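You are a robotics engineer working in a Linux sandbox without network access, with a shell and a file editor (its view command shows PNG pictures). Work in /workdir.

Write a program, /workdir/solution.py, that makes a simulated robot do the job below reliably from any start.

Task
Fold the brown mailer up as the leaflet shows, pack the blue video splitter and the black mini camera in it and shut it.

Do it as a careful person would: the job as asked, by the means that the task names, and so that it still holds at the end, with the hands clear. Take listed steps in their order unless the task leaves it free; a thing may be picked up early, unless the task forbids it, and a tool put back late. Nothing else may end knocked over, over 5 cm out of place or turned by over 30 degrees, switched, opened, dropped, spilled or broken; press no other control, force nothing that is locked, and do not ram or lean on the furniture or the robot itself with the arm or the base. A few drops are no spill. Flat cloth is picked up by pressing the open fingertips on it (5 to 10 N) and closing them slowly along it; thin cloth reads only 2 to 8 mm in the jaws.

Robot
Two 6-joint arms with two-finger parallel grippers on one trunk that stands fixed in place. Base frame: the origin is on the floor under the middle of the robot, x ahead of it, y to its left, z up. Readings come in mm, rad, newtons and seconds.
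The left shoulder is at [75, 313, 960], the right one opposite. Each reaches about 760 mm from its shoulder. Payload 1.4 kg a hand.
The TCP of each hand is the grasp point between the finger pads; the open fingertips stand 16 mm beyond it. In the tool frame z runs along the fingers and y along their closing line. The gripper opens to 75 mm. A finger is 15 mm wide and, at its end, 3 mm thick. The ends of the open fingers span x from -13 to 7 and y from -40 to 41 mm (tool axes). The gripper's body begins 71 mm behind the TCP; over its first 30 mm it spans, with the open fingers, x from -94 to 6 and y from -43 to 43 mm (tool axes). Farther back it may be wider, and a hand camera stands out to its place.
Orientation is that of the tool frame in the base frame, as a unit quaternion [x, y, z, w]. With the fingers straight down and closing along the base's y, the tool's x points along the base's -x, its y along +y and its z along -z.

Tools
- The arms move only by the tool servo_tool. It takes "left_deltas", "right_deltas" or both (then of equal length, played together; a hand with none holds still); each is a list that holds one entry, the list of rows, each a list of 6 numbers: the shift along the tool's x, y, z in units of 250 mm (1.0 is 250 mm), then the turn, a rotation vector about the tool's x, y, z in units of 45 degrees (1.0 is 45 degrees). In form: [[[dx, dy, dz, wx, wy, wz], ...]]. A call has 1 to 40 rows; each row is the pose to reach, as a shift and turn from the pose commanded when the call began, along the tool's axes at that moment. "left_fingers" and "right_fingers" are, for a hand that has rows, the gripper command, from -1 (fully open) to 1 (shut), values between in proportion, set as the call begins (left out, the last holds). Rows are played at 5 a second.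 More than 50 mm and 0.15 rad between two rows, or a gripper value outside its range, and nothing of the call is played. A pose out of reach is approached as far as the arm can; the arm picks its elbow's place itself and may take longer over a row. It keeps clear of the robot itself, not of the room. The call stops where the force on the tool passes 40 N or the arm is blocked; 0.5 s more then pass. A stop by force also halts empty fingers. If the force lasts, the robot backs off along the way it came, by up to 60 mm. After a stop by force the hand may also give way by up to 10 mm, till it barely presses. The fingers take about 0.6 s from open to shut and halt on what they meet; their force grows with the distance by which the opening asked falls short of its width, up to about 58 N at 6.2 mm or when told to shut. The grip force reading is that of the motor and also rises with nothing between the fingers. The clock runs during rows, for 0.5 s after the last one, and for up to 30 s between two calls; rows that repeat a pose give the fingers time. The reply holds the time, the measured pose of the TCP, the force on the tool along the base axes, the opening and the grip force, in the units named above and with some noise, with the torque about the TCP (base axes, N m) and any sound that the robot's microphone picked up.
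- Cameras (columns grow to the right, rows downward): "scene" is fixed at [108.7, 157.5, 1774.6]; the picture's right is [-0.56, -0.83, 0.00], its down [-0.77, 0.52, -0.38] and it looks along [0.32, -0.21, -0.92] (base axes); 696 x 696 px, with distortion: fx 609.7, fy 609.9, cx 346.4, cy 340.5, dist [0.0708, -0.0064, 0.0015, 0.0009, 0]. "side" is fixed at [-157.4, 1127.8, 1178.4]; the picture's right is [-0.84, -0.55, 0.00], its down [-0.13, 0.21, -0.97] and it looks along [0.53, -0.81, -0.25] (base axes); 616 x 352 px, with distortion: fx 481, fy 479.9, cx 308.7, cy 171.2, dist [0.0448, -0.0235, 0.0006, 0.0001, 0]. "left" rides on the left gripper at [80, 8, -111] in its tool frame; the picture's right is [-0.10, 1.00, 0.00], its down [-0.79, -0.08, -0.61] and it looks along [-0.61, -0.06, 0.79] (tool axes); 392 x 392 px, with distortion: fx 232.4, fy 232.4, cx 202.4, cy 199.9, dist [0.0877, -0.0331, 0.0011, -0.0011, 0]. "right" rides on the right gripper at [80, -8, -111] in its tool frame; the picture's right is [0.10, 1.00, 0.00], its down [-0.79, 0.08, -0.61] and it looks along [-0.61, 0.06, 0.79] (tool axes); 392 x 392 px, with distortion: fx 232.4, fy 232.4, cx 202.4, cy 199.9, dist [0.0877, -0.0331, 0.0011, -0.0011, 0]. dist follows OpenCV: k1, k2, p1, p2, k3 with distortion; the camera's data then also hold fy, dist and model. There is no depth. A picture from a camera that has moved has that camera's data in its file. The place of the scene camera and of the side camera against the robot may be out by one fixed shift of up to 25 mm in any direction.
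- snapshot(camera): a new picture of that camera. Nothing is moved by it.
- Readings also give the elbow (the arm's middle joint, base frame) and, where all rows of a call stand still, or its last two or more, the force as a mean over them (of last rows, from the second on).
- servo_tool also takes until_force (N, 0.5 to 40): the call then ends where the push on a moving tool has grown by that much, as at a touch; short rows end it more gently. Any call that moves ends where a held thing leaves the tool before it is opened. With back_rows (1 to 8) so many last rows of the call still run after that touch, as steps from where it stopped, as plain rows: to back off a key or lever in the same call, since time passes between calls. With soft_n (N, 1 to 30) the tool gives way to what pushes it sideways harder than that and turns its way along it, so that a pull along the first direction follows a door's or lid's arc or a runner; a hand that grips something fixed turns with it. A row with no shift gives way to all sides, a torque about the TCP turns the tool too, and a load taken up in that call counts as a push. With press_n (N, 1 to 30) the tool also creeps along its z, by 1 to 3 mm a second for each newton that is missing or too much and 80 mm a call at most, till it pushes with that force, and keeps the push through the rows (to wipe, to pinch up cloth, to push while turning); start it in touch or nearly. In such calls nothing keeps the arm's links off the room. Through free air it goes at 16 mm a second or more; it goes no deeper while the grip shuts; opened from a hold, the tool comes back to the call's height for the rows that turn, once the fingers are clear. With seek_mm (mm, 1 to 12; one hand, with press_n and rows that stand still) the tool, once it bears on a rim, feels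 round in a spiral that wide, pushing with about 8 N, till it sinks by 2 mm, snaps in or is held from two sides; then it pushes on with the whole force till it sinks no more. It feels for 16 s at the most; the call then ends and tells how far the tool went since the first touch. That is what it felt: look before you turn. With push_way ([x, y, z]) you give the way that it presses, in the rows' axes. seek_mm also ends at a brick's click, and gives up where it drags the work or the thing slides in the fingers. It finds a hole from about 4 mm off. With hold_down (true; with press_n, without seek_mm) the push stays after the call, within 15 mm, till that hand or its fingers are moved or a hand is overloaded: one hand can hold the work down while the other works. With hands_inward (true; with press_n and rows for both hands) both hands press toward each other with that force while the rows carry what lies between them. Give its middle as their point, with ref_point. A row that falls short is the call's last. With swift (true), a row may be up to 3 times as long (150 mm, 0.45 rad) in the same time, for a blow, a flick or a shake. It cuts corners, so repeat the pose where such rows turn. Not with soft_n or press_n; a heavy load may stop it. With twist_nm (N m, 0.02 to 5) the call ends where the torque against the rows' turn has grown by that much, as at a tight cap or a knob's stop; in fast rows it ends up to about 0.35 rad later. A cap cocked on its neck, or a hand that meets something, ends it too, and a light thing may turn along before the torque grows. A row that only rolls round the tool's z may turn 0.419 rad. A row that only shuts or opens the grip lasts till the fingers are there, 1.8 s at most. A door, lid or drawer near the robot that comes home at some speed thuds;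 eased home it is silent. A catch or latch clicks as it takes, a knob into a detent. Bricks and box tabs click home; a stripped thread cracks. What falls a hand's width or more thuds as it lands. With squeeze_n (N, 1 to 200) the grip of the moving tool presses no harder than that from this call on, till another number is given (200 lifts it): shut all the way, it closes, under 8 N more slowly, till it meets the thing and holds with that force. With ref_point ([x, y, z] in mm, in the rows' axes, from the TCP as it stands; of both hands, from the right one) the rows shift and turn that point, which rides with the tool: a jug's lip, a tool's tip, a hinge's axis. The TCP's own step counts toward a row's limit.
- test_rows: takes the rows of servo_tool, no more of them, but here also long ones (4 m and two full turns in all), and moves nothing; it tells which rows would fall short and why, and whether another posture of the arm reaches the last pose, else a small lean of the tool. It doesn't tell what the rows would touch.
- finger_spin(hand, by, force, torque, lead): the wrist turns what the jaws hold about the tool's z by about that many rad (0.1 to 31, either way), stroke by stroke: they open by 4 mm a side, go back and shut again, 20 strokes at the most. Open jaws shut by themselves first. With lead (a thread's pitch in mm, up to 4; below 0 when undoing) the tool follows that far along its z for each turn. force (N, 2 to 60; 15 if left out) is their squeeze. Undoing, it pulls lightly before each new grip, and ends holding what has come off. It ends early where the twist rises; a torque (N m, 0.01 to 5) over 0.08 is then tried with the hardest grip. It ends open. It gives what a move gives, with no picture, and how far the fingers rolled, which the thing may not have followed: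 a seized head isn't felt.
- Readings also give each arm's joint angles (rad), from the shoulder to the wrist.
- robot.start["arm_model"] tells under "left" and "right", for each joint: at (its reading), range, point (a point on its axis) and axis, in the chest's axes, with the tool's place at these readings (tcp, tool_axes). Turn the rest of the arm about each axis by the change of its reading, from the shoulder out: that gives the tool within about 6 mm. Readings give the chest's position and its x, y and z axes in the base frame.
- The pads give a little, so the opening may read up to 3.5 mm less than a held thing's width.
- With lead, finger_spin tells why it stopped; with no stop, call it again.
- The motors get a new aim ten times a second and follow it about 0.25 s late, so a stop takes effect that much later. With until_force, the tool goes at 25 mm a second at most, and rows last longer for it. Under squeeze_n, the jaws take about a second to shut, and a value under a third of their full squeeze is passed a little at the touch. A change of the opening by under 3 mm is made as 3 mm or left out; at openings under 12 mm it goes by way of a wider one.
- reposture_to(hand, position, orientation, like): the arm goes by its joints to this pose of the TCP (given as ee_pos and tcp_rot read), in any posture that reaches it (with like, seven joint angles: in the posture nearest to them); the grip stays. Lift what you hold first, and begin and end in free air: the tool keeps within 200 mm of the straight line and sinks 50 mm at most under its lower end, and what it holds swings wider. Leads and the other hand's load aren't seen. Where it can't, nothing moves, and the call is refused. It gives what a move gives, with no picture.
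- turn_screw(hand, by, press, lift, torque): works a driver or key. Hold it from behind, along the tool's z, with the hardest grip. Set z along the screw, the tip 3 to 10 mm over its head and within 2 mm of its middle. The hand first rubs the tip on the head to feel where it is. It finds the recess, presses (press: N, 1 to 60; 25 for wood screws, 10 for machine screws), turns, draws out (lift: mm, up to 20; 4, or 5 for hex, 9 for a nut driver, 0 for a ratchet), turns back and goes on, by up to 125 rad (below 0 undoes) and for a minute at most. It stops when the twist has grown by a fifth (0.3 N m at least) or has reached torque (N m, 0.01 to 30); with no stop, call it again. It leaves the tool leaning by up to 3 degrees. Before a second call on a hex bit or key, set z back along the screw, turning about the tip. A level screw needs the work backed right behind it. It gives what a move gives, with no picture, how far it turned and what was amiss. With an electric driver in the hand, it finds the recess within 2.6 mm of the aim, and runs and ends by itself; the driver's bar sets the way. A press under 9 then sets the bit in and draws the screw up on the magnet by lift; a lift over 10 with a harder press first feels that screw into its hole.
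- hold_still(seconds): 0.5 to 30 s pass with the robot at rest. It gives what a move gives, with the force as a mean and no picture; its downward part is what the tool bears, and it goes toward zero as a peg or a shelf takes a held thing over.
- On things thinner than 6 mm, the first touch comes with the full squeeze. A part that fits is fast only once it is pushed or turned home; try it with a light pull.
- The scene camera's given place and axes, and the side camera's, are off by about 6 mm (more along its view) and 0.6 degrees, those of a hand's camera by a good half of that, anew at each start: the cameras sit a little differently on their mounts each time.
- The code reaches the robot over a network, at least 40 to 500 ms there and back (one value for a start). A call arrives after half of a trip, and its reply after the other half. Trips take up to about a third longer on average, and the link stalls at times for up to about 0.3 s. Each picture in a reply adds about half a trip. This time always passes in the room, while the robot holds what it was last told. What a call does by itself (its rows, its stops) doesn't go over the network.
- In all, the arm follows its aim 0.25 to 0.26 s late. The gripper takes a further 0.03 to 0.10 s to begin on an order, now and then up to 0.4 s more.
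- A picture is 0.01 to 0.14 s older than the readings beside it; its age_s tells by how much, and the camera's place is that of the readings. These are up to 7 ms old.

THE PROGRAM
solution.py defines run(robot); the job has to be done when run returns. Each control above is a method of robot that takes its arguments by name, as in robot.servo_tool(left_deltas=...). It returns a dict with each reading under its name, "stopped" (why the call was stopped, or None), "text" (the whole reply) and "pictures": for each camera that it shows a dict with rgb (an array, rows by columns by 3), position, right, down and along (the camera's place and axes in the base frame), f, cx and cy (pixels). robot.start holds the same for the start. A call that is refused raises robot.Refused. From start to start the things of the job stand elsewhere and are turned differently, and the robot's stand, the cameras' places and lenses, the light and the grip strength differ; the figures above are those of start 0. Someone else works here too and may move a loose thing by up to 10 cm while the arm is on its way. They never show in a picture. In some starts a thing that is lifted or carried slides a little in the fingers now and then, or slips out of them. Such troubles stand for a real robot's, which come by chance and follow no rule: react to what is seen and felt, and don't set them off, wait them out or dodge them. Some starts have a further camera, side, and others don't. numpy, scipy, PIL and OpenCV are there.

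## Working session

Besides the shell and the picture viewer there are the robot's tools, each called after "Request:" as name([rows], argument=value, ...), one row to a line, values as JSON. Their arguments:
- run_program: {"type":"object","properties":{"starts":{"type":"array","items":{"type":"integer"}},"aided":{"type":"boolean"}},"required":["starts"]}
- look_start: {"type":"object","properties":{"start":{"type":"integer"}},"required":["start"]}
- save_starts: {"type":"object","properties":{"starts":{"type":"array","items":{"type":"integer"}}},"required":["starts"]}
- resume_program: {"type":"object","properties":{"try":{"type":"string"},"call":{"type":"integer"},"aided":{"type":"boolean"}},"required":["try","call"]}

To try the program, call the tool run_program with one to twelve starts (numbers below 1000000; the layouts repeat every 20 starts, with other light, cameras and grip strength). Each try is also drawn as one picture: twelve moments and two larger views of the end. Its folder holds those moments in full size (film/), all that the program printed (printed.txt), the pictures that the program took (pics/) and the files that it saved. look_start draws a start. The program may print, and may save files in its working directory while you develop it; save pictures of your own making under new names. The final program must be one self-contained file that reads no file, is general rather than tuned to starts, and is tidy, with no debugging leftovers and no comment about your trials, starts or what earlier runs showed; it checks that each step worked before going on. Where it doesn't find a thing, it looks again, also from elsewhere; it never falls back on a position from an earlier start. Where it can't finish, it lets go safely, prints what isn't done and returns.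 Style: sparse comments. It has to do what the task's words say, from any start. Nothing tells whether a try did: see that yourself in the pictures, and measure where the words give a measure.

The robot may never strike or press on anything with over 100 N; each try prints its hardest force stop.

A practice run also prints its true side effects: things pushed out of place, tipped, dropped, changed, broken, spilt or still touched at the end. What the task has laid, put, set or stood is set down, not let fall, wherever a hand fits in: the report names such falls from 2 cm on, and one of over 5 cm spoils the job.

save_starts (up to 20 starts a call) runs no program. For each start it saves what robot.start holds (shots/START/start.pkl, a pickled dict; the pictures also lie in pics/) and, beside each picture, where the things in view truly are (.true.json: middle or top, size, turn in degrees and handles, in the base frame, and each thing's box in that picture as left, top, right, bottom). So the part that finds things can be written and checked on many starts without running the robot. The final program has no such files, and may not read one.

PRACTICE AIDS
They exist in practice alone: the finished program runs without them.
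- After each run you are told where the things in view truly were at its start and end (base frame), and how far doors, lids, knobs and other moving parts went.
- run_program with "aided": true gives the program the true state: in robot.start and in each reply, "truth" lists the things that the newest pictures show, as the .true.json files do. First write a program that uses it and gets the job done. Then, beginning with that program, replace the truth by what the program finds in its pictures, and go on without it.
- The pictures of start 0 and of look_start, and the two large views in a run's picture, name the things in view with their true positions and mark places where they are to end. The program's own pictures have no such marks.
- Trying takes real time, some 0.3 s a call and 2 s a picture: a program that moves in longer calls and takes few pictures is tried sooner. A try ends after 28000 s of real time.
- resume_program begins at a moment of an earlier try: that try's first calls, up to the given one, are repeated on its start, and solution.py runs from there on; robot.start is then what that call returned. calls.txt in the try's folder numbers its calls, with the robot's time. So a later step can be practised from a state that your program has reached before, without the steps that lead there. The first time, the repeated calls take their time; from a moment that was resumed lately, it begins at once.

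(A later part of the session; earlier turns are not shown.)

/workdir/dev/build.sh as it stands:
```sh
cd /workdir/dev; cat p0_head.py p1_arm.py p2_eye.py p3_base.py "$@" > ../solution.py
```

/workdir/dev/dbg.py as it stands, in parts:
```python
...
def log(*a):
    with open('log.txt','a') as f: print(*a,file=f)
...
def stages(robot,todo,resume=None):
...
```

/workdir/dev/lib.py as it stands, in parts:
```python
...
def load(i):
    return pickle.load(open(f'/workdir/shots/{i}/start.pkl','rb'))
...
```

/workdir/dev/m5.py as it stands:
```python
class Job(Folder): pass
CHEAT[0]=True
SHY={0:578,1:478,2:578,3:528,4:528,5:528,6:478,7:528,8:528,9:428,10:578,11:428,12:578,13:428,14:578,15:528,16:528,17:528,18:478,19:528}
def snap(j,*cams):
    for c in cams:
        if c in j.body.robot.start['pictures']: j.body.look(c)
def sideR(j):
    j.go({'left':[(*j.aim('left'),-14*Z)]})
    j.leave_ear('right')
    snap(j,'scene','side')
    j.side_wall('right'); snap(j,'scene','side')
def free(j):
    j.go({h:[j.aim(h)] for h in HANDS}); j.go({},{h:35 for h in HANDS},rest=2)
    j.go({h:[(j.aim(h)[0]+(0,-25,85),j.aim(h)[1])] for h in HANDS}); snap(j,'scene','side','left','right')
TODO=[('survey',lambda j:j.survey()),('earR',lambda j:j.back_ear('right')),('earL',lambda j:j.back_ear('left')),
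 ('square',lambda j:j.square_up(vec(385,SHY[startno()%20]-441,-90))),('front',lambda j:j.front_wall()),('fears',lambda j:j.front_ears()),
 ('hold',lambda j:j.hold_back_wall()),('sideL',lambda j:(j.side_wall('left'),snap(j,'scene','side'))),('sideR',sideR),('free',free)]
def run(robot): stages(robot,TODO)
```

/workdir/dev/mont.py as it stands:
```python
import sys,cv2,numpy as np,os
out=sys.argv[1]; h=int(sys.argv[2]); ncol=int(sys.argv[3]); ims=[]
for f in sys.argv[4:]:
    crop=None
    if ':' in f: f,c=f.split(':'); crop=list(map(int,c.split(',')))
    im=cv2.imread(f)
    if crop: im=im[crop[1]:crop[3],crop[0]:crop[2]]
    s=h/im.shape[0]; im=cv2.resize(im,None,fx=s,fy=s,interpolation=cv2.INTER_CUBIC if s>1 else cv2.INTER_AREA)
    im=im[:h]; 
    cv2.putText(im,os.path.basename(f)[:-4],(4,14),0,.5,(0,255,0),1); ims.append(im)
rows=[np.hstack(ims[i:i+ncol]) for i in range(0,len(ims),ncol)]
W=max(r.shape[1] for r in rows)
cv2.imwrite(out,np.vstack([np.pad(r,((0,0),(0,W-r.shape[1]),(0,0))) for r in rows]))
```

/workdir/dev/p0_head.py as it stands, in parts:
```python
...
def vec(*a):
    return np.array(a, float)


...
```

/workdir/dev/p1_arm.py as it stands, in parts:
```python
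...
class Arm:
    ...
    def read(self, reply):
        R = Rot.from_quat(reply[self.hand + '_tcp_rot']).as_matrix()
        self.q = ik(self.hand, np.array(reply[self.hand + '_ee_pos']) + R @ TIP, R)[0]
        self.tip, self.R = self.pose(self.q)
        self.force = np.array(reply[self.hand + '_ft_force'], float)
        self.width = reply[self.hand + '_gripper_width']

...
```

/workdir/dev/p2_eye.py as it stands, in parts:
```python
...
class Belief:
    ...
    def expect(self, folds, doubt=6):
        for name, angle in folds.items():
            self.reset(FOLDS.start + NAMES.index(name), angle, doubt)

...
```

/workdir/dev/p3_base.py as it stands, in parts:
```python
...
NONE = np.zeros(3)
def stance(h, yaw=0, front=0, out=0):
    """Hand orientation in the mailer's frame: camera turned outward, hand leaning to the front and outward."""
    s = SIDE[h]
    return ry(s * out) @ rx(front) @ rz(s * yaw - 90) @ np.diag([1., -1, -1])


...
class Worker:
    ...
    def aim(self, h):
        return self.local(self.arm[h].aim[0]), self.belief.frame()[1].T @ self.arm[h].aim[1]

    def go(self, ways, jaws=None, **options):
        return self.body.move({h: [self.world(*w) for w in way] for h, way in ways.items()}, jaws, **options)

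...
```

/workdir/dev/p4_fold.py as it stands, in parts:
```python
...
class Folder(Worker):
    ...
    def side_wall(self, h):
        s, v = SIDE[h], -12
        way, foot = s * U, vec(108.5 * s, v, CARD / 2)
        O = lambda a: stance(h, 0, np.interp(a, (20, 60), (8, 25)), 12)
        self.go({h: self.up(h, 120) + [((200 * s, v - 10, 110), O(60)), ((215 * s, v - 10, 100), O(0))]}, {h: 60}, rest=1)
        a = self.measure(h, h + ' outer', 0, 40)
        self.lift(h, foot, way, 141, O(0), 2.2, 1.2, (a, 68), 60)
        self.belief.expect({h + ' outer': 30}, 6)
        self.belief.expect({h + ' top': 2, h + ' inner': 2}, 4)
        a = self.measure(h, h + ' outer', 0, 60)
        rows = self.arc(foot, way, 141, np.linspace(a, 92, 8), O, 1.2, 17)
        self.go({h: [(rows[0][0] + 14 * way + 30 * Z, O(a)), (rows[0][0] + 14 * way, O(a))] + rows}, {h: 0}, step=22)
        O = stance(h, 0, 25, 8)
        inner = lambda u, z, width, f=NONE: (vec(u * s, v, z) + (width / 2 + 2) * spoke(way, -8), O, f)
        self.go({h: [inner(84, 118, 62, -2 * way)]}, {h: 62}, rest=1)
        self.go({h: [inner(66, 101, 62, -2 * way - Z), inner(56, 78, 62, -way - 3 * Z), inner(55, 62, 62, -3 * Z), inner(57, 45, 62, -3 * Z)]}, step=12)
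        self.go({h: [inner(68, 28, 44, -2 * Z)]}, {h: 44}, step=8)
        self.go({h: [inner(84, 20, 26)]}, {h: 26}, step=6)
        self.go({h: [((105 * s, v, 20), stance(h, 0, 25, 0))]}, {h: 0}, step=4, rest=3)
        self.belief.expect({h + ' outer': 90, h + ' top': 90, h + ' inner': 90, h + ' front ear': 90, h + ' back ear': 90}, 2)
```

Request:
run_program(starts=[0,13], aided=true)

```text
start 0: the program ran to its end; ended at 143 s after 69 calls; force stops 1, the hardest at 48 N; side effects: post box is still touched; picture: runs/016_start0/film.png
truly, at the start (base frame, mm): brown mailer middle [388.0, 78.0, 741.0], turned -107.0 degrees; blue video splitter middle [634.0, -148.0, 750.0], turned 117.0 degrees; brown mailer inside top [392.0, 77.0, 743.0], turned -107.0 degrees; black mini camera middle [640.0, 245.0, 751.0], turned -14.0 degrees; folded work shorts middle [408.0, 578.0, 764.0], turned -89.0 degrees; folded work shorts middle [402.0, 569.0, 748.0], turned -91.0 degrees; top tool cabinet drawer middle [551.0, -600.0, 872.0], slid to 0.0 (shut 0.0, open 375.0); second tool cabinet drawer middle [551.0, -600.0, 779.0], slid to 0.0 (shut 0.0, open 375.0); brown mailer left front ear middle [337.0, 230.0, 741.0], turned to -0.0 degrees (shut 90.0, open 0.0); brown mailer left inner wall middle [450.0, 286.0, 741.0], turned to 0.0 degrees (shut 90.0, open 0.0); brown mailer right inner wall middle [326.0, -129.0, 741.0], turned to 0.0 degrees (shut 90.0, open 0.0); brown mailer left wall top middle [439.0, 251.0, 741.0], turned to 0.0 degrees (shut 90.0, open 0.0); brown mailer left outer wall middle [428.0, 215.0, 741.0], turned to -0.0 degrees (shut 90.0, open 0.0); brown mailer right wall top middle [337.0, -94.0, 741.0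], turned to 0.0 degrees (shut 90.0, open 0.0); third tool cabinet drawer middle [551.0, -600.0, 685.0], slid to 0.0 (shut 0.0, open 375.0)
truly, at the end (base frame, mm): brown mailer middle [405.0, 142.0, 742.0], turned -102.0 degrees; blue video splitter middle [634.0, -148.0, 750.0], turned 117.0 degrees; brown mailer inside top [409.0, 141.0, 743.0], turned -102.0 degrees; black mini camera middle [640.0, 245.0, 751.0], turned -14.0 degrees; brown mailer right back ear middle [447.0, 25.0, 783.0], turned to 88.4 degrees (shut 90.0, open 0.0); brown mailer right outer wall middle [377.0, 2.0, 742.0], turned to 0.0 degrees (shut 90.0, open 0.0); brown mailer back wall middle [487.0, 125.0, 765.0], turned to 43.8 degrees (shut 90.0, open 0.0); brown mailer right wall top middle [369.0, -34.0, 742.0], turned to -0.0 degrees (shut 90.0, open 0.0); brown mailer left front ear middle [342.0, 289.0, 746.0], turned to 1.1 degrees (shut 90.0, open 0.0); brown mailer front wall middle [314.0, 160.0, 746.0], turned to 7.7 degrees (shut 90.0, open 0.0); brown mailer right lid wing middle [528.0, -8.0, 828.0], turned to 0.0 degrees (shut 90.0, open 0.0); brown mailer right front ear middle [289.0, 31.0, 746.0], turned to 0.0 degrees (shut 90.0, open 0.0); brown mailer right inner wall middle [362.0, -71.0, 742.0], turned to -0.0 degrees (shut 90.0, open 0.0); brown mailer lid middle [552.0, 112.0, 828.0], turned to -0.8 degrees (shut 90.0, open 0.0); brown mailer left outer wall middle [434.0, 281.0, 742.0], turned to 0.0 degrees (shut 90.0, open 0.0); brown mailer left back ear middle [489.0, 231.0, 783.0], turned to 91.8 degrees (shut 90.0, open 0.0)
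truly, parts that move: top tool cabinet drawer slides from 0 (shut) to 375 (open) mm: 0 at the start, 0 to 0 on the way, 0 at the end; second tool cabinet drawer slides from 0 (shut) to 375 (open) mm: 0 at the start, 0 to 0 on the way, 0 at the end; brown mailer left front ear turns from 90 (shut) to 0 (open) degrees: -0 at the start, -0 to 3.9 on the way, 1.1 at the end; brown mailer left inner wall turns from 90 (shut) to 0 (open) degrees: 0 at the start, 0 to 0 on the way, 0 at the end; brown mailer right inner wall turns from 90 (shut) to 0 (open) degrees: 0 at the start, 0 to 0 on the way, -0 at the end; brown mailer left wall top turns from 90 (shut) to 0 (open) degrees: 0 at the start, 0 to 0 on the way, -0 at the end; brown mailer left outer wall turns from 90 (shut) to 0 (open) degrees: -0 at the start, -0 to 0.6 on the way, 0 at the end; brown mailer right wall top turns from 90 (shut) to 0 (open) degrees: 0 at the start, 0 to 0 on the way, -0 at the end

start 13: the program ran to its end; ended at 311 s after 152 calls; force stops 0; side effects: post box left side is still touched; post box left inner is still touched; post box front is still touched; picture: runs/016_start13/film.png
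truly, at the start (base frame, mm): brown mailer middle [376.0, 4.0, 741.0], turned -97.0 degrees; blue video splitter middle [643.0, -294.0, 750.0], turned -82.0 degrees; brown mailer inside top [380.0, 3.0, 743.0], turned -97.0 degrees; black mini camera middle [660.0, 191.0, 751.0], turned 100.0 degrees; folded work shorts middle [408.0, 428.0, 764.0], turned -89.0 degrees; folded work shorts middle [402.0, 419.0, 748.0], turned -91.0 degrees; top tool cabinet drawer middle [551.0, -750.0, 872.0], slid to 0.0 (shut 0.0, open 375.0); brown mailer left inner wall middle [403.0, 219.0, 741.0], turned to 0.0 degrees (shut 90.0, open 0.0); second tool cabinet drawer middle [551.0, -750.0, 779.0], slid to 0.0 (shut 0.0, open 375.0); brown mailer right inner wall middle [348.0, -211.0, 741.0], turned to 0.0 degrees (shut 90.0, open 0.0); brown mailer left wall top middle [398.0, 182.0, 741.0], turned to 0.0 degrees (shut 90.0, open 0.0); brown mailer right wall top middle [353.0, -175.0, 741.0], turned to 0.0 degrees (shut 90.0, open 0.0); third tool cabinet drawer middle [551.0, -750.0, 685.0], slid to 0.0 (shut 0.0, open 375.0); brown mailer left front ear middle [301.0, 146.0, 741.0], turned to -0.0 degrees (shut 90.0, open 0.0); brown mailer left outer wall middle [394.0, 145.0, 741.0], turned to -0.0 degrees (shut 90.0, open 0.0); brown mailer right outer wall middle [358.0, -137.0, 741.0], turned to -0.0 degrees (shut 90.0, open 0.0)
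truly, at the end (base frame, mm): brown mailer middle [328.0, -4.0, 788.0], turned -87.0 degrees; blue video splitter middle [643.0, -294.0, 750.0], turned -82.0 degrees; black mini camera middle [660.0, 191.0, 751.0], turned 100.0 degrees; brown mailer left front ear middle [318.0, 97.0, 848.0], turned to 88.9 degrees (shut 90.0, open 0.0); brown mailer left inner wall middle [356.0, 78.0, 833.0], turned to 87.9 degrees (shut 90.0, open 0.0); brown mailer left wall top middle [369.0, 104.0, 850.0], turned to 49.1 degrees (shut 90.0, open 0.0); brown mailer right front ear middle [330.0, -113.0, 831.0], turned to 89.5 degrees (shut 90.0, open 0.0); brown mailer left outer wall middle [345.0, 105.0, 823.0], turned to 86.5 degrees (shut 90.0, open 0.0); brown mailer right wall top middle [379.0, -110.0, 832.0], turned to 72.0 degrees (shut 90.0, open 0.0); brown mailer right inner wall middle [358.0, -105.0, 808.0], turned to 107.1 degrees (shut 90.0, open 0.0); brown mailer right outer wall middle [357.0, -112.0, 805.0], turned to 89.8 degrees (shut 90.0, open 0.0); brown mailer left back ear middle [374.0, 104.0, 800.0], turned to 88.9 degrees (shut 90.0, open 0.0); brown mailer front wall middle [303.0, -10.0, 855.0], turned to 82.9 degrees (shut 90.0, open 0.0); brown mailer left lid wing middle [461.0, 122.0, 842.0], turned to -1.4 degrees (shut 90.0, open 0.0); brown mailer right lid wing middle [474.0, -121.0, 822.0], turned to -0.9 degrees (shut 90.0, open 0.0); brown mailer back wall middle [398.0, 1.0, 773.0], turned to 82.8 degrees (shut 90.0, open 0.0)
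truly, parts that move: top tool cabinet drawer slides from 0 (shut) to 375 (open) mm: 0 at the start, 0 to 0 on the way, 0 at the end; brown mailer left inner wall turns from 90 (shut) to 0 (open) degrees: 0 at the start, 0 to 110.5 on the way, 87.9 at the end; second tool cabinet drawer slides from 0 (shut) to 375 (open) mm: 0 at the start, 0 to 0 on the way, 0 at the end; brown mailer right inner wall turns from 90 (shut) to 0 (open) degrees: 0 at the start, 0 to 107.3 on the way, 107.1 at the end; brown mailer left wall top turns from 90 (shut) to 0 (open) degrees: 0 at the start, 0 to 69.9 on the way, 49.1 at the end; brown mailer right wall top turns from 90 (shut) to 0 (open) degrees: 0 at the start, -0.1 to 81.7 on the way, 72 at the end; third tool cabinet drawer slides from 0 (shut) to 375 (open) mm: 0 at the start, 0 to 0 on the way, 0 at the end; brown mailer left front ear turns from 90 (shut) to 0 (open) degrees: -0 at the start, -73.4 to 172 on the way, 88.9 at the end
```

```bash
cd /workdir; grep -v "  see" runs/016_start0/log.txt | awk '/^rock/{f=1} f' | grep -v -E "^(take_ear|leave_|rise|raise_back:(17|19|20))" | cut -c1-190 | head -75
```

```text
rock:9 #51 100s L -105,34,80 e0,0,0 F-6,-2,17 w3 | R 105,25,93 e0,0,0 F1,-14,25 w2 bw=92 lbe=92 lfe=4 rbe=88 @402,130,-95 tilt 30
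   TEXT ['stopped in row 2 (right hand): the force on the tool passed its limit at 48 N (the readings are from after the stop); the commanded pose is now the me']
rock:10 #52 101s L -99,38,88 e0,0,0 F-1,0,2 w2 | R 109,26,99 e0,0,0 F2,-0,2 w2 bw=92 lbe=94 lfe=3 rbe=88 @406,126,-95 tilt 31
   TEXT ["right hand out of reach, approached as far as the arm can: row 2 (row 2: the arm would meet the robot's body; short by 5.0 mm and 0.052 rad)"]
square_up:4 #55 108s L -110,57,48 e-5,11,6 F-1,-4,5 w2 bw=48 lbe=92 rbe=88 @380,137,-91
   TEXT ['stopped in row 29 (right hand): the arm was blocked; the commanded pose is now the measured one']
hold_base:2 #57 116s R 57,24,6 e0,0,0 F-1,3,3 w24 bw=48 lbe=92 rbe=88 @380,137,-91
  MEASURE left back 47 true 47 lead 9.8
== front call 60 wall 229
front_wall:3 #61 124s L -60,-116,84 e2,-1,4 F1,2,-0 w40 bw=46 fw=8 lbe=92 rbe=88 @380,137,-91
  MEASURE left front 7 true 8 lead 19.6
lift:7 #63 127s L -64,-124,10 e-1,-5,0 F-0,0,2 w40 bw=46 fw=8 rbe=88 @380,137,-91
lift:8 #64 130s L -55,-26,75 e7,32,10 F-1,-2,0 w40 bw=44 fw=8 lbe=92 rbe=88 @397,140,-98
lift:10 #65 132s L -55,-63,95 e-0,-0,1 F-1,-0,-1 w40 bw=44 fw=8 lbe=92 rbe=88 @397,140,-98
  MEASURE left front 7 true 8 lead 11.8
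front_wall:10 #67 139s L -65,-14,4 e-3,-6,-3 F-0,2,11 w0 bw=44 fw=8 lbe=92 rbe=88 @405,142,-102
front_wall:12 #68 142s L -71,-85,107 e1,0,2 F-0,2,-1 w0 bw=44 fw=8 lbe=92 rbe=88 @405,142,-102
  MEASURE left front 8 true 8 lead 13.7
FAILED front
== end call 69 wall 270
```

```bash
cd /workdir; grep -v "  see" runs/016_start0/log.txt | awk '/== square/{f=1} f' | grep -E "^(raise_back:11|rock)" | cut -c1-190; grep -v "  see" runs/016_start13/log.txt | awk '/== square/{f=1} f' | grep -v -E "^(take_ear|leave_|rise|raise_back:(17|19|20))" | cut -c1-190 | head -85
```

```text
raise_back:11 #43 83s L -100,57,46 e5,-2,-1 F2,1,-0 w2 | R 110,58,46 e5,0,-1 F2,-1,4 w2 bw=54 lbe=87 rbe=92 @379,124,-90
raise_back:11 #50 98s L -103,21,35 e2,-5,7 F-0,-4,12 w2 | R 106,27,31 e1,-1,1 F-1,1,2 w2 bw=91 lbe=88 rbe=92 @380,127,-89
rock:9 #51 100s L -105,34,80 e0,0,0 F-6,-2,17 w3 | R 105,25,93 e0,0,0 F1,-14,25 w2 bw=92 lbe=92 lfe=4 rbe=88 @402,130,-95 tilt 30
rock:10 #52 101s L -99,38,88 e0,0,0 F-1,0,2 w2 | R 109,26,99 e0,0,0 F2,-0,2 w2 bw=92 lbe=94 lfe=3 rbe=88 @406,126,-95 tilt 31
== square call 33 wall 107
raise_back:11 #43 86s L -109,52,44 e-4,-3,-2 F-3,-1,4 w2 | R 101,51,46 e-4,-3,-0 F1,-4,5 w2 bw=58 lbe=91 rbe=89 @390,-6,-90
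raise_back:11 #50 102s L -105,21,34 e0,-5,7 F-1,-1,6 w2 | R 103,22,31 e-2,-4,4 F-1,0,4 w2 bw=91 lbe=90 rbe=90 @393,-10,-90
rock:9 #51 105s L -105,33,75 e0,-3,-1 F-0,-2,7 w2 | R 105,33,73 e-0,-3,-3 F0,-1,6 w2 bw=92 lbe=89 rbe=90 @427,-12,-90 tilt 34
rock:10 #52 108s L -105,32,36 e0,6,8 F-3,-6,6 w2 | R 104,34,33 e-1,9,5 F2,-3,4 w2 bw=88 lbe=90 rbe=92 @402,-12,-89
square_up:4 #55 113s L -104,55,48 e1,8,6 F-1,-0,2 w2 bw=54 lbe=89 rbe=92 @402,-13,-89
hold_base:2 #57 121s R 57,23,-6 e5,-10,-9 F-1,2,27 w24 bw=54 fw=14 lbe=89 rbe=92 @399,-14,-89
  MEASURE left back 45 true 45 lead 3.3
== front call 60 wall 234
front_wall:3 #61 129s L -64,-117,79 e-2,-2,-1 F-1,0,1 w40 bw=45 fw=14 lbe=89 rbe=92 @399,-14,-89
  MEASURE left front 15 true 14 lead 11.7
lift:7 #63 132s L -65,-117,9 e-3,-1,-1 F-1,-1,3 w40 bw=45 fw=12 rbe=91 @399,-14,-89
lift:8 #64 135s L -67,-61,53 e-4,-5,-4 F-2,-7,2 w40 bw=44 fw=64 lbe=89 rbe=91 @401,-14,-89
lift:10 #65 137s L -67,-98,74 e0,-0,1 F-0,-0,-2 w40 bw=44 fw=31 lbe=89 rbe=91 @401,-14,-89
  MEASURE left front 30 true 31 lead 4.9
front_wall:10 #67 144s L -56,-10,21 e6,-2,14 F-1,-2,18 w0 bw=44 fw=160 lbe=89 lfe=-73 rbe=91 rfe=-73 @401,-14,-89
front_wall:12 #68 146s L -72,-87,106 e-0,-2,1 F-1,-1,-2 w0 bw=44 fw=83 lbe=89 lfe=-36 rbe=91 rfe=-36 @401,-14,-89
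  MEASURE left front 59 true 83 lead 3.7
== fears call 69 wall 268
pinch_fron:3 #70 150s L -72,-65,82 e-0,-1,-1 F-0,1,1 w50 bw=44 fw=83 lbe=89 lfe=-36 rbe=91 rfe=-36 @401,-14,-89
pinch_fron:5 #72 152s L -74,-68,40 e-2,-3,-2 F0,-1,2 w50 bw=44 fw=83 lbe=89 lfe=-36 rbe=91 rfe=-36 @401,-14,-89
pinch_fron:6 #73 154s L -73,-62,40 e-1,2,-2 F1,-0,2 w2 bw=44 fw=88 lbe=89 lfe=-35 rbe=91 rfe=-36 @400,-14,-89
pinch_fron:7 #74 155s L -74,-64,38 e-2,0,-3 F-0,1,9 w2 bw=44 fw=88 lbe=89 lfe=-35 rbe=91 rfe=-36 @400,-14,-89
front_ear:4 #76 162s R 145,-102,77 e2,-1,-3 F0,-2,1 w0 bw=44 fw=89 lbe=89 lfe=-35 rbe=91 rfe=-36 @398,-15,-90
front_ear:7 #78 167s R 78,-52,44 e12,-1,-0 F2,6,2 w0 bw=44 fw=89 lbe=89 lfe=-35 rbe=91 rfe=172 @396,-16,-91
front_ear:8 #79 169s R 127,-34,110 e-0,-3,0 F-1,1,-2 w0 bw=44 fw=89 lbe=89 lfe=-35 rbe=91 rfe=94 @396,-16,-91
  MEASURE right right front ear 93 true 94 lead 8.7
pinch_fron:3 #81 174s R 71,-63,83 e-1,-2,-1 F0,0,2 w50 bw=44 fw=89 lbe=89 lfe=-35 rbe=91 rfe=94 @396,-16,-91
pinch_fron:5 #83 177s R 72,-62,40 e-0,-2,-1 F-2,1,0 w50 bw=44 fw=89 lbe=89 lfe=-35 rbe=91 rfe=94 @396,-16,-91
pinch_fron:6 #84 179s R 71,-60,40 e-1,-0,-1 F-0,2,2 w2 bw=44 fw=89 lbe=89 lfe=-35 rbe=91 rfe=94 @396,-16,-91
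pinch_fron:7 #85 180s R 72,-61,39 e-0,-1,-2 F-0,2,12 w2 bw=44 fw=89 lbe=89 lfe=-35 rbe=91 rfe=94 @396,-16,-91
front_ear:4 #89 189s L -144,-102,78 e-1,-1,-2 F1,2,0 w0 bw=44 fw=89 lbe=89 lfe=-35 rbe=91 rfe=94 @396,-16,-91
front_ear:7 #91 194s L -78,-53,43 e-12,-2,-1 F-2,5,1 w0 bw=44 fw=89 lbe=89 lfe=172 rbe=91 rfe=94 @392,-14,-89
front_ear:8 #92 196s L -127,-33,110 e0,-2,-0 F-0,-2,-2 w0 bw=44 fw=89 lbe=89 lfe=94 rbe=91 rfe=94 @392,-14,-89
  MEASURE left left front ear 93 true 94 lead 9.4
== hold call 93 wall 359
raise_back:11 #105 222s L -104,24,28 e1,-4,-1 F1,2,0 w2 | R 103,26,30 e-2,-2,1 F-1,2,4 w2 bw=91 lbe=89 lfe=94 rbe=90 rfe=94 @389,-15,-88
rock:9 #106 225s L -80,-13,24 e-2,-2,-1 F1,1,4 w2 | R 85,-10,152 e-3,1,-3 F2,0,2 w2 bw=91 lbe=88 lfe=93 low=37 rbe=91 rfe=94 @354,-35,-87 tilt 37
rock:10 #107 228s L -103,21,28 e2,-6,-1 F-3,-1,0 w2 | R 106,28,29 e1,0,0 F1,-1,9 w2 bw=91 lbe=87 lfe=91 low=16 rbe=92 rfe=94 @388,-19,-87
rock:9 #108 232s L -87,-11,154 e0,0,-0 F-3,0,1 w2 | R 80,-7,29 e2,3,4 F1,-0,5 w2 lbe=89 lfe=94 low=16 rbe=90 rfe=93 row=37 @356,3,-87 tilt 37
rock:10 #109 234s L -109,23,28 e-4,-4,-1 F-1,-1,5 w2 | R 101,30,30 e-4,2,1 F3,-3,3 w2 lbe=88 lfe=94 low=15 rbe=92 rfe=93 row=16 @390,-14,-86
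hold_back_:8 #110 235s R 101,26,26 e-4,-1,-3 F-2,2,9 w2 lbe=88 lfe=94 low=15 rbe=92 rfe=93 row=16 @390,-14,-86
== sideL call 112 wall 440
side_wall:4 #113 241s L -215,-22,100 e-0,-0,0 F0,-3,-0 w60 bw=91 fw=83 low=15 rbe=91 rfe=93 row=16 @390,-14,-87
  MEASURE left left outer 16 true 15 lead 28.2
lift:7 #115 244s L -227,-13,29 e-1,-1,-0 F1,-1,3 w60 bw=91 fw=83 lfe=94 low=15 rbe=91 rfe=93 row=16 @390,-14,-87
lift:8 #116 249s L -124,-11,121 e3,1,-1 F-5,-4,0 w60 bw=91 lfe=94 liw=8 low=60 lwt=8 rbe=92 rfe=93 row=16 @390,-14,-86
lift:10 #117 251s L -162,-10,142 e-1,1,1 F1,-1,-2 w60 bw=91 fw=83 lfe=94 rbe=92 rfe=93 row=16 @389,-14,-86
  MEASURE left left outer 26 true nan lead 27.2
side_wall:11 #119 258s L -104,-10,127 e4,2,1 F-3,-3,-0 w0 bw=91 lfe=94 liw=6 low=87 lwt=7 rbe=92 rfe=93 row=16 @389,-14,-86
side_wall:14 #120 259s L -111,-10,117 e6,2,4 F-3,-2,1 w62 lbe=90 lfe=94 liw=15 low=90 lwt=18 rbe=92 rfe=93 row=16 @389,-14,-86
side_wall:15 #121 262s L -88,-14,38 e1,-2,-2 F-0,-1,3 w62 fw=83 lbe=90 lfe=94 liw=60 low=90 lwt=68 rbe=92 rfe=93 row=16 @389,-14,-86
side_wall:16 #122 263s L -89,-14,24 e3,-2,-0 F1,0,2 w44 fw=83 lbe=90 lfe=94 liw=76 low=90 lwt=69 rbe=92 rfe=93 row=16 @389,-14,-86
side_wall:17 #123 264s L -97,-14,20 e2,-2,2 F1,1,2 w26 fw=83 lbe=90 lfe=92 liw=94 low=90 lwt=69 rbe=92 rfe=93 row=16 @389,-14,-86
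side_wall:18 #124 266s L -103,-14,19 e2,-2,-1 F-1,-1,1 w8 bw=91 lbe=90 lfe=90 liw=110 low=90 lwt=70 rbe=92 rfe=93 row=16 @389,-14,-86
== sideR call 126 wall 504
sideR:1 #127 269s L -104,-17,16 e1,-5,-4 F-0,-1,13 w8 bw=91 lbe=90 lfe=90 liw=110 low=90 lwt=70 rbe=92 rfe=93 row=15 @389,-14,-86
side_wall:4 #132 277s R 216,-24,100 e1,-2,0 F-0,-3,-1 w60 bw=83 fw=83 lbe=90 lfe=90 liw=110 low=90 lwt=70 rfe=83 row=11 @388,-15,-86
  MEASURE right right outer 15 true 11 lead 33.6
lift:7 #134 280s R 230,-12,18 e2,-0,-0 F-0,0,1 w60 bw=83 fw=83 lbe=90 lfe=90 liw=110 low=90 lwt=70 rfe=83 row=11 @388,-15,-86
lift:8 #135 285s R 123,-15,118 e-5,-3,-4 F1,-1,-1 w60 fw=83 lbe=90 lfe=90 liw=110 low=90 lwt=70 rbe=92 rfe=84 riw=7 row=60 rwt=8 @388,-15,-87
lift:10 #136 287s R 161,-16,140 e2,-1,2 F-1,0,-2 w60 bw=83 fw=83 lbe=90 lfe=90 liw=110 low=90 lwt=70 rfe=84 @388,-15,-87
  MEASURE right right outer 27 true nan lead 16.6
side_wall:11 #138 293s R 106,-10,125 e-3,2,-0 F2,-2,-0 w0 fw=83 lbe=90 lfe=90 liw=110 low=90 lwt=70 rbe=92 rfe=88 riw=6 row=85 rwt=7 @388,-15,-87
side_wall:14 #139 294s R 111,-10,115 e-5,2,1 F2,0,2 w62 fw=83 lbe=90 lfe=90 liw=110 low=90 lwt=70 rbe=95 rfe=95 riw=13 row=91 rwt=15 @388,-15,-87
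side_wall:15 #140 297s R 88,-13,39 e-1,-1,-2 F-2,0,4 w62 fw=83 lbe=90 lfe=90 liw=110 low=90 lwt=70 rbe=94 rfe=94 riw=46 row=90 rwt=81 @388,-15,-87
side_wall:16 #141 299s R 88,-13,23 e-3,-1,-1 F-1,0,2 w44 bw=83 fw=83 lbe=90 lfe=90 liw=110 low=90 lwt=70 rbe=89 rfe=89 riw=65 row=88 rwt=82 @388,-15,-87
side_wall:17 #142 300s R 94,-13,19 e-4,-1,1 F-1,0,2 w26 bw=83 fw=83 lbe=90 lfe=90 liw=110 low=90 lwt=70 rbe=89 rfe=89 riw=82 row=89 rwt=81 @388,-15,-87
side_wall:18 #143 302s R 101,-13,19 e-4,-1,-1 F0,-1,-0 w8 bw=83 fw=83 lbe=90 lfe=90 liw=110 low=90 lwt=70 rbe=90 rfe=90 riw=107 row=90 rwt=73 @388,-15,-87
== free call 145 wall 591
free:1 #146 305s L -108,-13,19 e1,-2,-1 F-1,-0,1 w8 | R 101,-13,19 e-4,-1,-1 F0,-2,-0 w8 bw=83 fw=83 lbe=90 lfe=90 liw=110 low=90 lwt=70 rbe=90 rfe=90 riw=107 row=90 rwt=73 @388,-15,-87
free:1 #147 307s L -108,-13,19 e1,-2,-1 F-1,-1,0 w36 | R 102,-13,19 e-3,-1,-1 F1,-1,1 w36 bw=83 fw=83 lbe=89 lfe=89 liw=100 low=89 lwt=60 rbe=90 rfe=90 riw=107 row=90 rwt=72 @387,-8,-87
free:2 #148 309s L -108,-37,106 e0,0,1 F-1,1,-2 w35 | R 103,-39,106 e-2,-2,1 F0,-0,-1 w36 fw=83 lbe=89 lfe=89 liw=88 low=86 lwt=49 rbe=90 rfe=90 riw=107 row=90 rwt=72 @329,-3,-88 tilt 39
== end call 152 wall 607
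```

View /workdir/runs/016_start13/film.png

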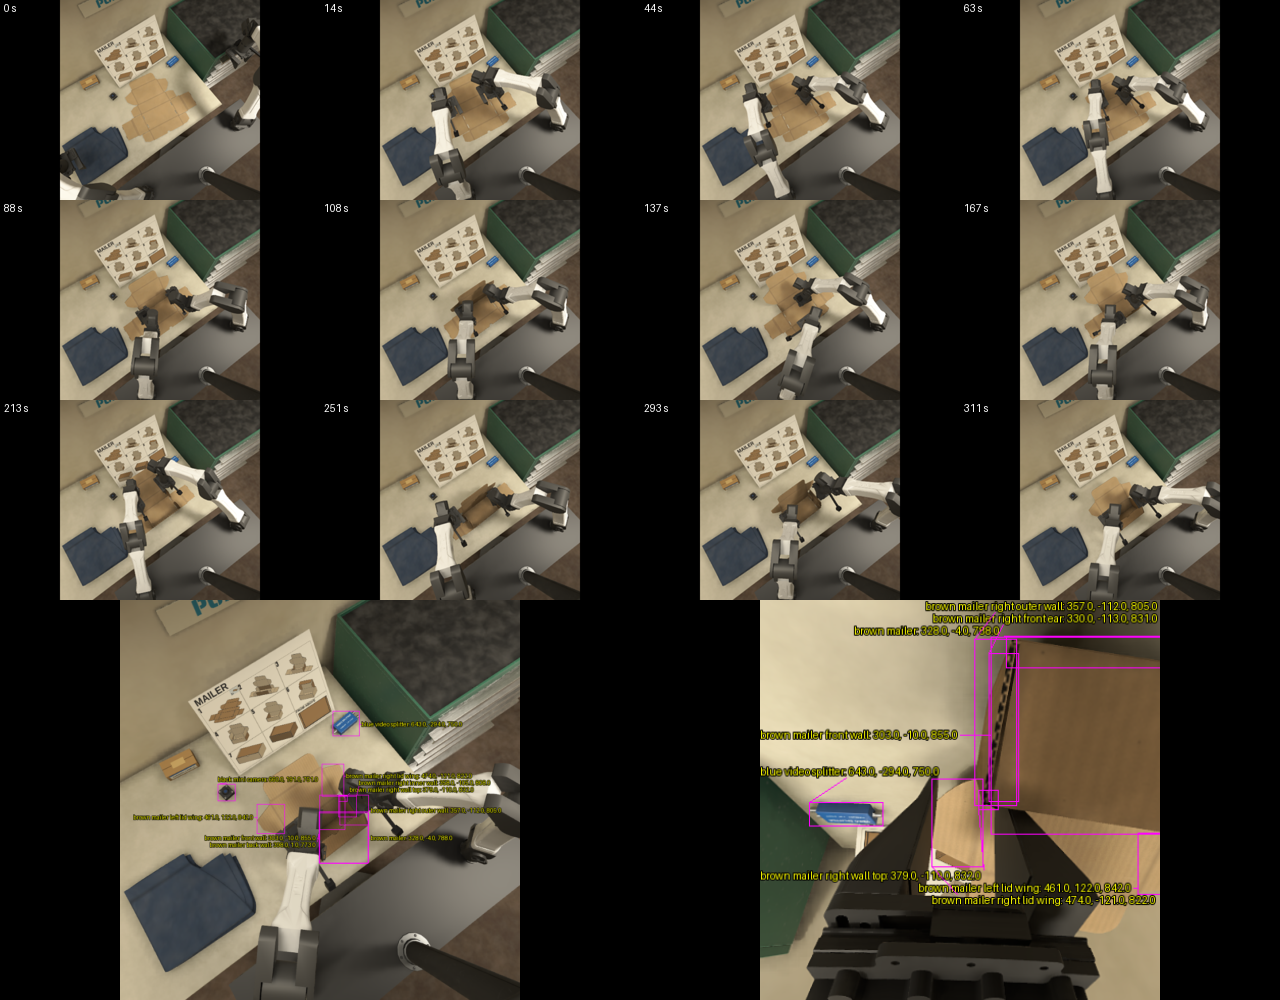

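```bash
cd /workdir; grep -n TEXT runs/016_start13/log.txt; python3 - <<'E'
import pickle
R=pickle.load(open('/workdir/runs/016_start13/log.pkl','rb'))
for r in R:
    t=r['r'].get('text','')
    if 'click' in t or 'sound' in t or 'heard' in t: print(r['n'],[l for l in t.split('\n') if 'click' in l or 'sound' in l or 'heard' in l])
print(R[142]['r']['text']); print([k for k in R[142]['r']])
for n in (122,123,124,127,141,142,143,147):
    r=R[n-1]['r']; T=r['truth']; T=T['things'] if isinstance(T,dict) else T
    print(n,{t['name'][13:]:t['now'] for t in T if 'now' in t and ('wall' in t['name'])and ('left' if n<130 else 'right') in t['name']},r['left_gripper_width'],r['right_gripper_width'],r['left_grasp_force'],r['right_grasp_force'])
E
ls runs/016_start13/pics | tail -30 | grep png; cd dev; python3 mont.py /tmp/a.png 400 3 $(ls ../runs/016_start13/pics/*.png | tail -6)
```

```text
time_s: 302.4
left_ee_pos: [356.5, 79.8, 773.5]
left_tcp_rot: [-0.025, 0.975, -0.007, 0.219]
left_ft_force: [-0.6, 0.0, 13.3]
left_mean force: [-0.55, 0.54, 13.41]
left_moment: [-0.09, -0.11, 0.0]
left_gripper_width: 8.4
left_grasp_force: 58.6
left_joint angles: [0.688, 0.482, 0.0, 2.135, 0.171, 1.843, 0.689]
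left_elbow: [169.8, 210.2, 1194.2]
right_ee_pos: [373.2, -113.4, 777.9]
right_tcp_rot: [-0.034, 0.972, 0.032, 0.232]
right_ft_force: [-1.0, -0.2, -0.5]
right_mean force: [-2.27, -1.06, -0.3]
right_moment: [-0.01, 0.0, -0.08]
right_gripper_width: 8.4
right_grasp_force: 55.5
right_joint angles: [0.565, 0.424, 0.0, 2.225, 0.051, 1.747, 0.456]
right_elbow: [169.1, -231.0, 1200.9]
right joints allow a turn about the tool's z of: [1.571, -2.618]
chest position: [-0.0, 0.0, 960.2]
chest axes: [[1.0, 0.0, 0.0002], [0.0, 1.0, 0.0], [-0.0002, 0.0, 1.0]]
['stopped', 'text', 'time_s', 'left_ee_pos', 'left_tcp_rot', 'left_ft_force', 'left_mean force', 'left_moment', 'left_gripper_width', 'left_grasp_force', 'left_joint angles', 'left_elbow', 'right_ee_pos', 'right_tcp_rot', 'right_ft_force', 'right_mean force', 'right_moment', 'right_gripper_width', 'right_grasp_force', 'right_joint angles', 'right_elbow', "right joints allow a turn about the tool's z of", 'chest position', 'chest axes', 'truth']
122 {'left inner wall': 76.0, 'left outer wall': 89.9, 'left wall top': 68.6} 44.2 1.9 0.3 58.6
123 {'left outer wall': 89.9, 'left inner wall': 93.9, 'left wall top': 68.8} 26.4 1.9 0.7 59.0
124 {'left outer wall': 90.0, 'left inner wall': 110.5, 'left wall top': 69.6} 8.4 1.9 58.7 59.1
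127 {'left outer wall': 90.0, 'left inner wall': 110.3, 'left wall top': 69.8} 8.4 1.9 59.6 59.0
141 {'right inner wall': 64.8, 'right outer wall': 88.5, 'right wall top': 81.7} 8.4 43.9 59.0 0.4
142 {'right inner wall': 82.0, 'right outer wall': 88.9, 'right wall top': 80.8} 8.4 25.9 59.7 0.3
143 {'right outer wall': 89.9, 'right inner wall': 107.3, 'right wall top': 72.9} 8.4 8.4 58.6 55.5
147 {'right outer wall': 89.8, 'right inner wall': 107.0, 'right wall top': 72.2} 35.5 35.5 0.2 0.1
129_right.png
143_left.png
147_left.png
156_scene.png
157_side.png
161_scene.png
162_side.png
164_right.png
168_right.png
176_scene.png
177_side.png
181_scene.png
182_side.png
183_left.png
184_right.png
```

View /tmp/a.png

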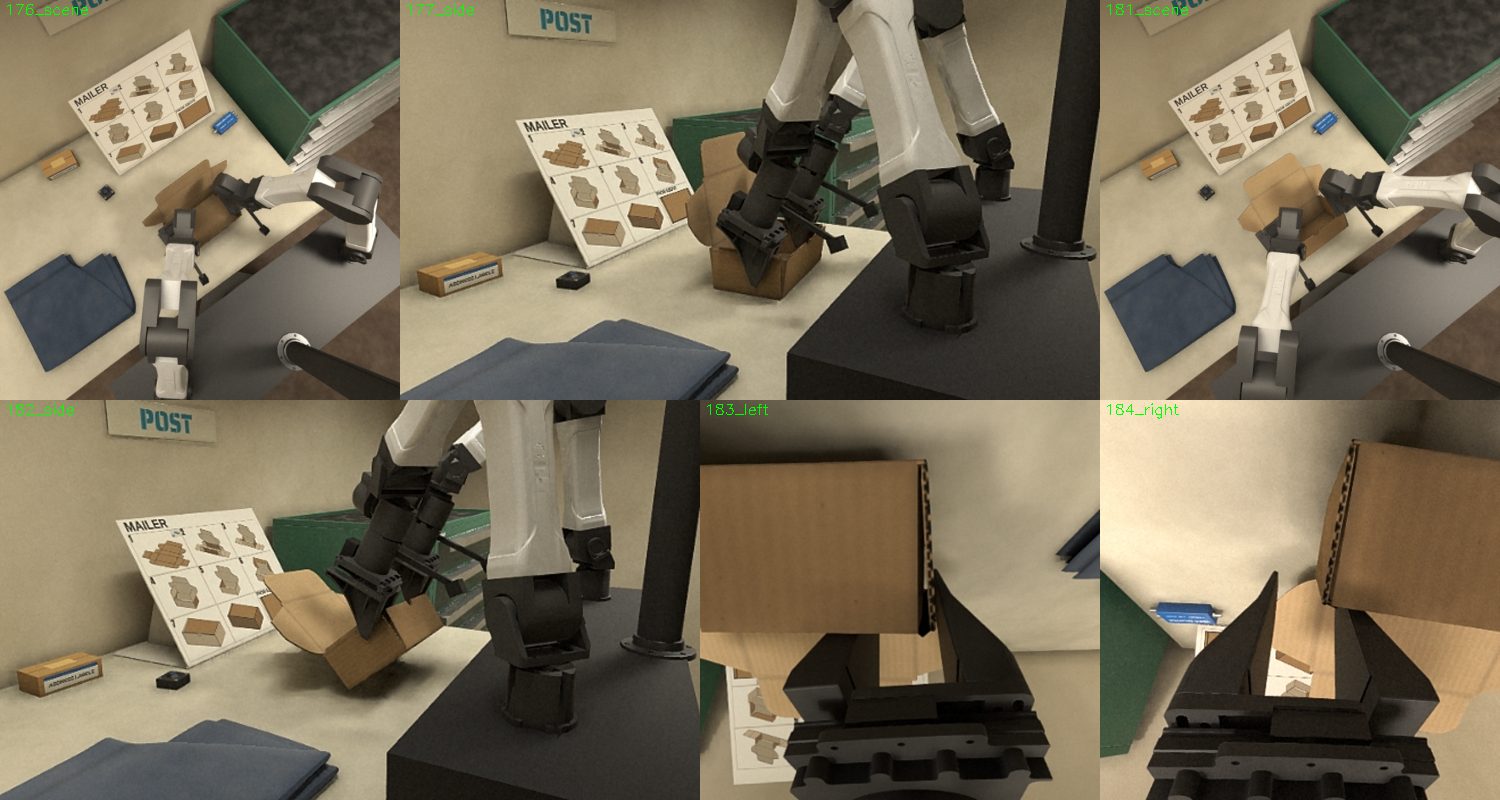

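```bash
cd /workdir/dev; python3 - <<'E'
s=open('p4_fold.py').read()
a=s.index("        O = stance(h, 0, 25, 8)\n        inner"); b=s.index("        self.belief.expect({h + ' outer': 90")
s=s[:a]+'''        O = stance(h, 0, 25, 0)
        inner = lambda u, z, width, f=NONE: (vec((u + width / 2) * s, v, z), O, f)
        self.go({h: [inner(90, 118, 0, -2 * way), inner(73, 102, 0, -2 * way - Z), inner(62, 86, 0, -way - 2 * Z)]}, step=12)
        self.go({h: [inner(60, 86, 33, -2 * Z)]}, {h: 33}, step=6)
        self.go({h: [inner(60, 71, 33, -3 * Z), inner(60, 70, 33, -13 * Z)]}, step=8, rest=4)
        self.go({h: [inner(60, 72, 33, -3 * Z), inner(58, 84, 33, -2 * Z)]}, step=8)
        self.go({h: [inner(56, 84, 66, -2 * Z)]}, {h: 66}, step=6)
        self.go({h: [inner(55, 62, 66, -3 * Z), inner(57, 45, 66, -3 * Z)]}, step=12)
        self.go({h: [inner(70, 30, 46, -2 * Z)]}, {h: 46}, step=8)
        self.go({h: [inner(86, 22, 28)]}, {h: 28}, step=6)
        self.go({h: [inner(97, 20, 15)]}, {h: 15}, step=4, rest=2)
        self.go({h: [inner(105, 18, 0)]}, {h: 0}, step=4, rest=5, squeeze_n=20)
'''+s[b:]
open('p4_fold.py','w').write(s)
s=open('m5.py').read()
s=s.replace("def run(robot): stages(robot,TODO)","def run(robot): stages(robot,TODO,('016_start13','sideL'))")
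s=s.replace("    j.go({h:[(j.aim(h)[0]+(0,-25,85)","    j.go({h:[(j.aim(h)[0]+(0,-35,100)")
open('m5.py','w').write(s)
E
sh build.sh p4_fold.py dbg.py m5.py; grep "==" ../runs/016_start13/log.txt; sed -n 110,114p ../runs/016_start13/calls.txt
```

```text
== survey call 0 wall 0
== earR call 9 wall 20
== earL call 21 wall 62
== square call 33 wall 107
== front call 60 wall 234
== fears call 69 wall 268
== hold call 93 wall 359
== sideL call 112 wall 440
== sideR call 126 wall 504
== free call 145 wall 591
== end call 152 wall 607
110 235.4 s servo_tool
111 236.9 s servo_tool
112 238.5 s servo_tool
113 241.4 s servo_tool
114 241.8 s snapshot
```

Request:
resume_program(try="016_start13", call=112, aided=true)

```text
start 13: the program ran to its end; ended at 325 s after 40 calls; force stops 1, the hardest at 43 N; side effects: none; picture: runs/017_start13/film.png
truly, at the start (base frame, mm): brown mailer middle [376.0, 4.0, 741.0], turned -97.0 degrees; blue video splitter middle [643.0, -294.0, 750.0], turned -82.0 degrees; brown mailer inside top [380.0, 3.0, 743.0], turned -97.0 degrees; black mini camera middle [660.0, 191.0, 751.0], turned 100.0 degrees; folded work shorts middle [408.0, 428.0, 764.0], turned -89.0 degrees; folded work shorts middle [402.0, 419.0, 748.0], turned -91.0 degrees; top tool cabinet drawer middle [551.0, -750.0, 872.0], slid to 0.0 (shut 0.0, open 375.0); brown mailer left inner wall middle [403.0, 219.0, 741.0], turned to 0.0 degrees (shut 90.0, open 0.0); second tool cabinet drawer middle [551.0, -750.0, 779.0], slid to 0.0 (shut 0.0, open 375.0); brown mailer right inner wall middle [348.0, -211.0, 741.0], turned to 0.0 degrees (shut 90.0, open 0.0); brown mailer left wall top middle [398.0, 182.0, 741.0], turned to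 0.0 degrees (shut 90.0, open 0.0); brown mailer right wall top middle [353.0, -175.0, 741.0], turned to 0.0 degrees (shut 90.0, open 0.0); third tool cabinet drawer middle [551.0, -750.0, 685.0], slid to 0.0 (shut 0.0, open 375.0); brown mailer left front ear middle [301.0, 146.0, 741.0], turned to -0.0 degrees (shut 90.0, open 0.0); brown mailer left outer wall middle [394.0, 145.0, 741.0], turned to -0.0 degrees (shut 90.0, open 0.0); brown mailer right outer wall middle [358.0, -137.0, 741.0], turned to -0.0 degrees (shut 90.0, open 0.0)
truly, at the end (base frame, mm): brown mailer middle [397.0, -32.0, 742.0], turned -80.0 degrees; blue video splitter middle [643.0, -294.0, 750.0], turned -82.0 degrees; brown mailer inside top [401.0, -31.0, 743.0], turned -80.0 degrees; black mini camera middle [660.0, 191.0, 751.0], turned 100.0 degrees; brown mailer left inner wall middle [374.0, 102.0, 831.0], turned to 17.8 degrees (shut 90.0, open 0.0); brown mailer left wall top middle [371.0, 117.0, 797.0], turned to 47.7 degrees (shut 90.0, open 0.0); brown mailer left front ear middle [343.0, 65.0, 777.0], turned to 91.9 degrees (shut 90.0, open 0.0); brown mailer right front ear middle [378.0, -140.0, 777.0], turned to 93.2 degrees (shut 90.0, open 0.0); brown mailer left outer wall middle [375.0, 96.0, 768.0], turned to 50.4 degrees (shut 90.0, open 0.0); brown mailer front wall middle [335.0, -42.0, 775.0], turned to 83.4 degrees (shut 90.0, open 0.0); brown mailer right back ear middle [477.0, -123.0, 783.0], turned to 93.3 degrees (shut 90.0, open 0.0); brown mailer left back ear middle [442.0, 81.0, 783.0], turned to 93.6 degrees (shut 90.0, open 0.0); brown mailer right outer wall middle [421.0, -171.0, 750.0], turned to 13.9 degrees (shut 90.0, open 0.0); brown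 mailer right wall top middle [427.0, -207.0, 759.0], turned to 0.0 degrees (shut 90.0, open 0.0); brown mailer back wall middle [479.0, -18.0, 765.0], turned to 44.0 degrees (shut 90.0, open 0.0); brown mailer right lid wing middle [565.0, -127.0, 828.0], turned to -0.9 degrees (shut 90.0, open 0.0)
truly, parts that move: top tool cabinet drawer slides from 0 (shut) to 375 (open) mm: 0 at the start, 0 to 0 on the way, 0 at the end; brown mailer left inner wall turns from 90 (shut) to 0 (open) degrees: 0 at the start, 0 to 37 on the way, 17.8 at the end; second tool cabinet drawer slides from 0 (shut) to 375 (open) mm: 0 at the start, 0 to 0 on the way, 0 at the end; brown mailer right inner wall turns from 90 (shut) to 0 (open) degrees: 0 at the start, 0 to 0 on the way, -0 at the end; brown mailer left wall top turns from 90 (shut) to 0 (open) degrees: 0 at the start, 0 to 82.9 on the way, 47.7 at the end; brown mailer right wall top turns from 90 (shut) to 0 (open) degrees: 0 at the start, -0.1 to 0 on the way, 0 at the end; third tool cabinet drawer slides from 0 (shut) to 375 (open) mm: 0 at the start, 0 to 0 on the way, 0 at the end; brown mailer left front ear turns from 90 (shut) to 0 (open) degrees: -0 at the start, -73.4 to 172 on the way, 91.9 at the end
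```

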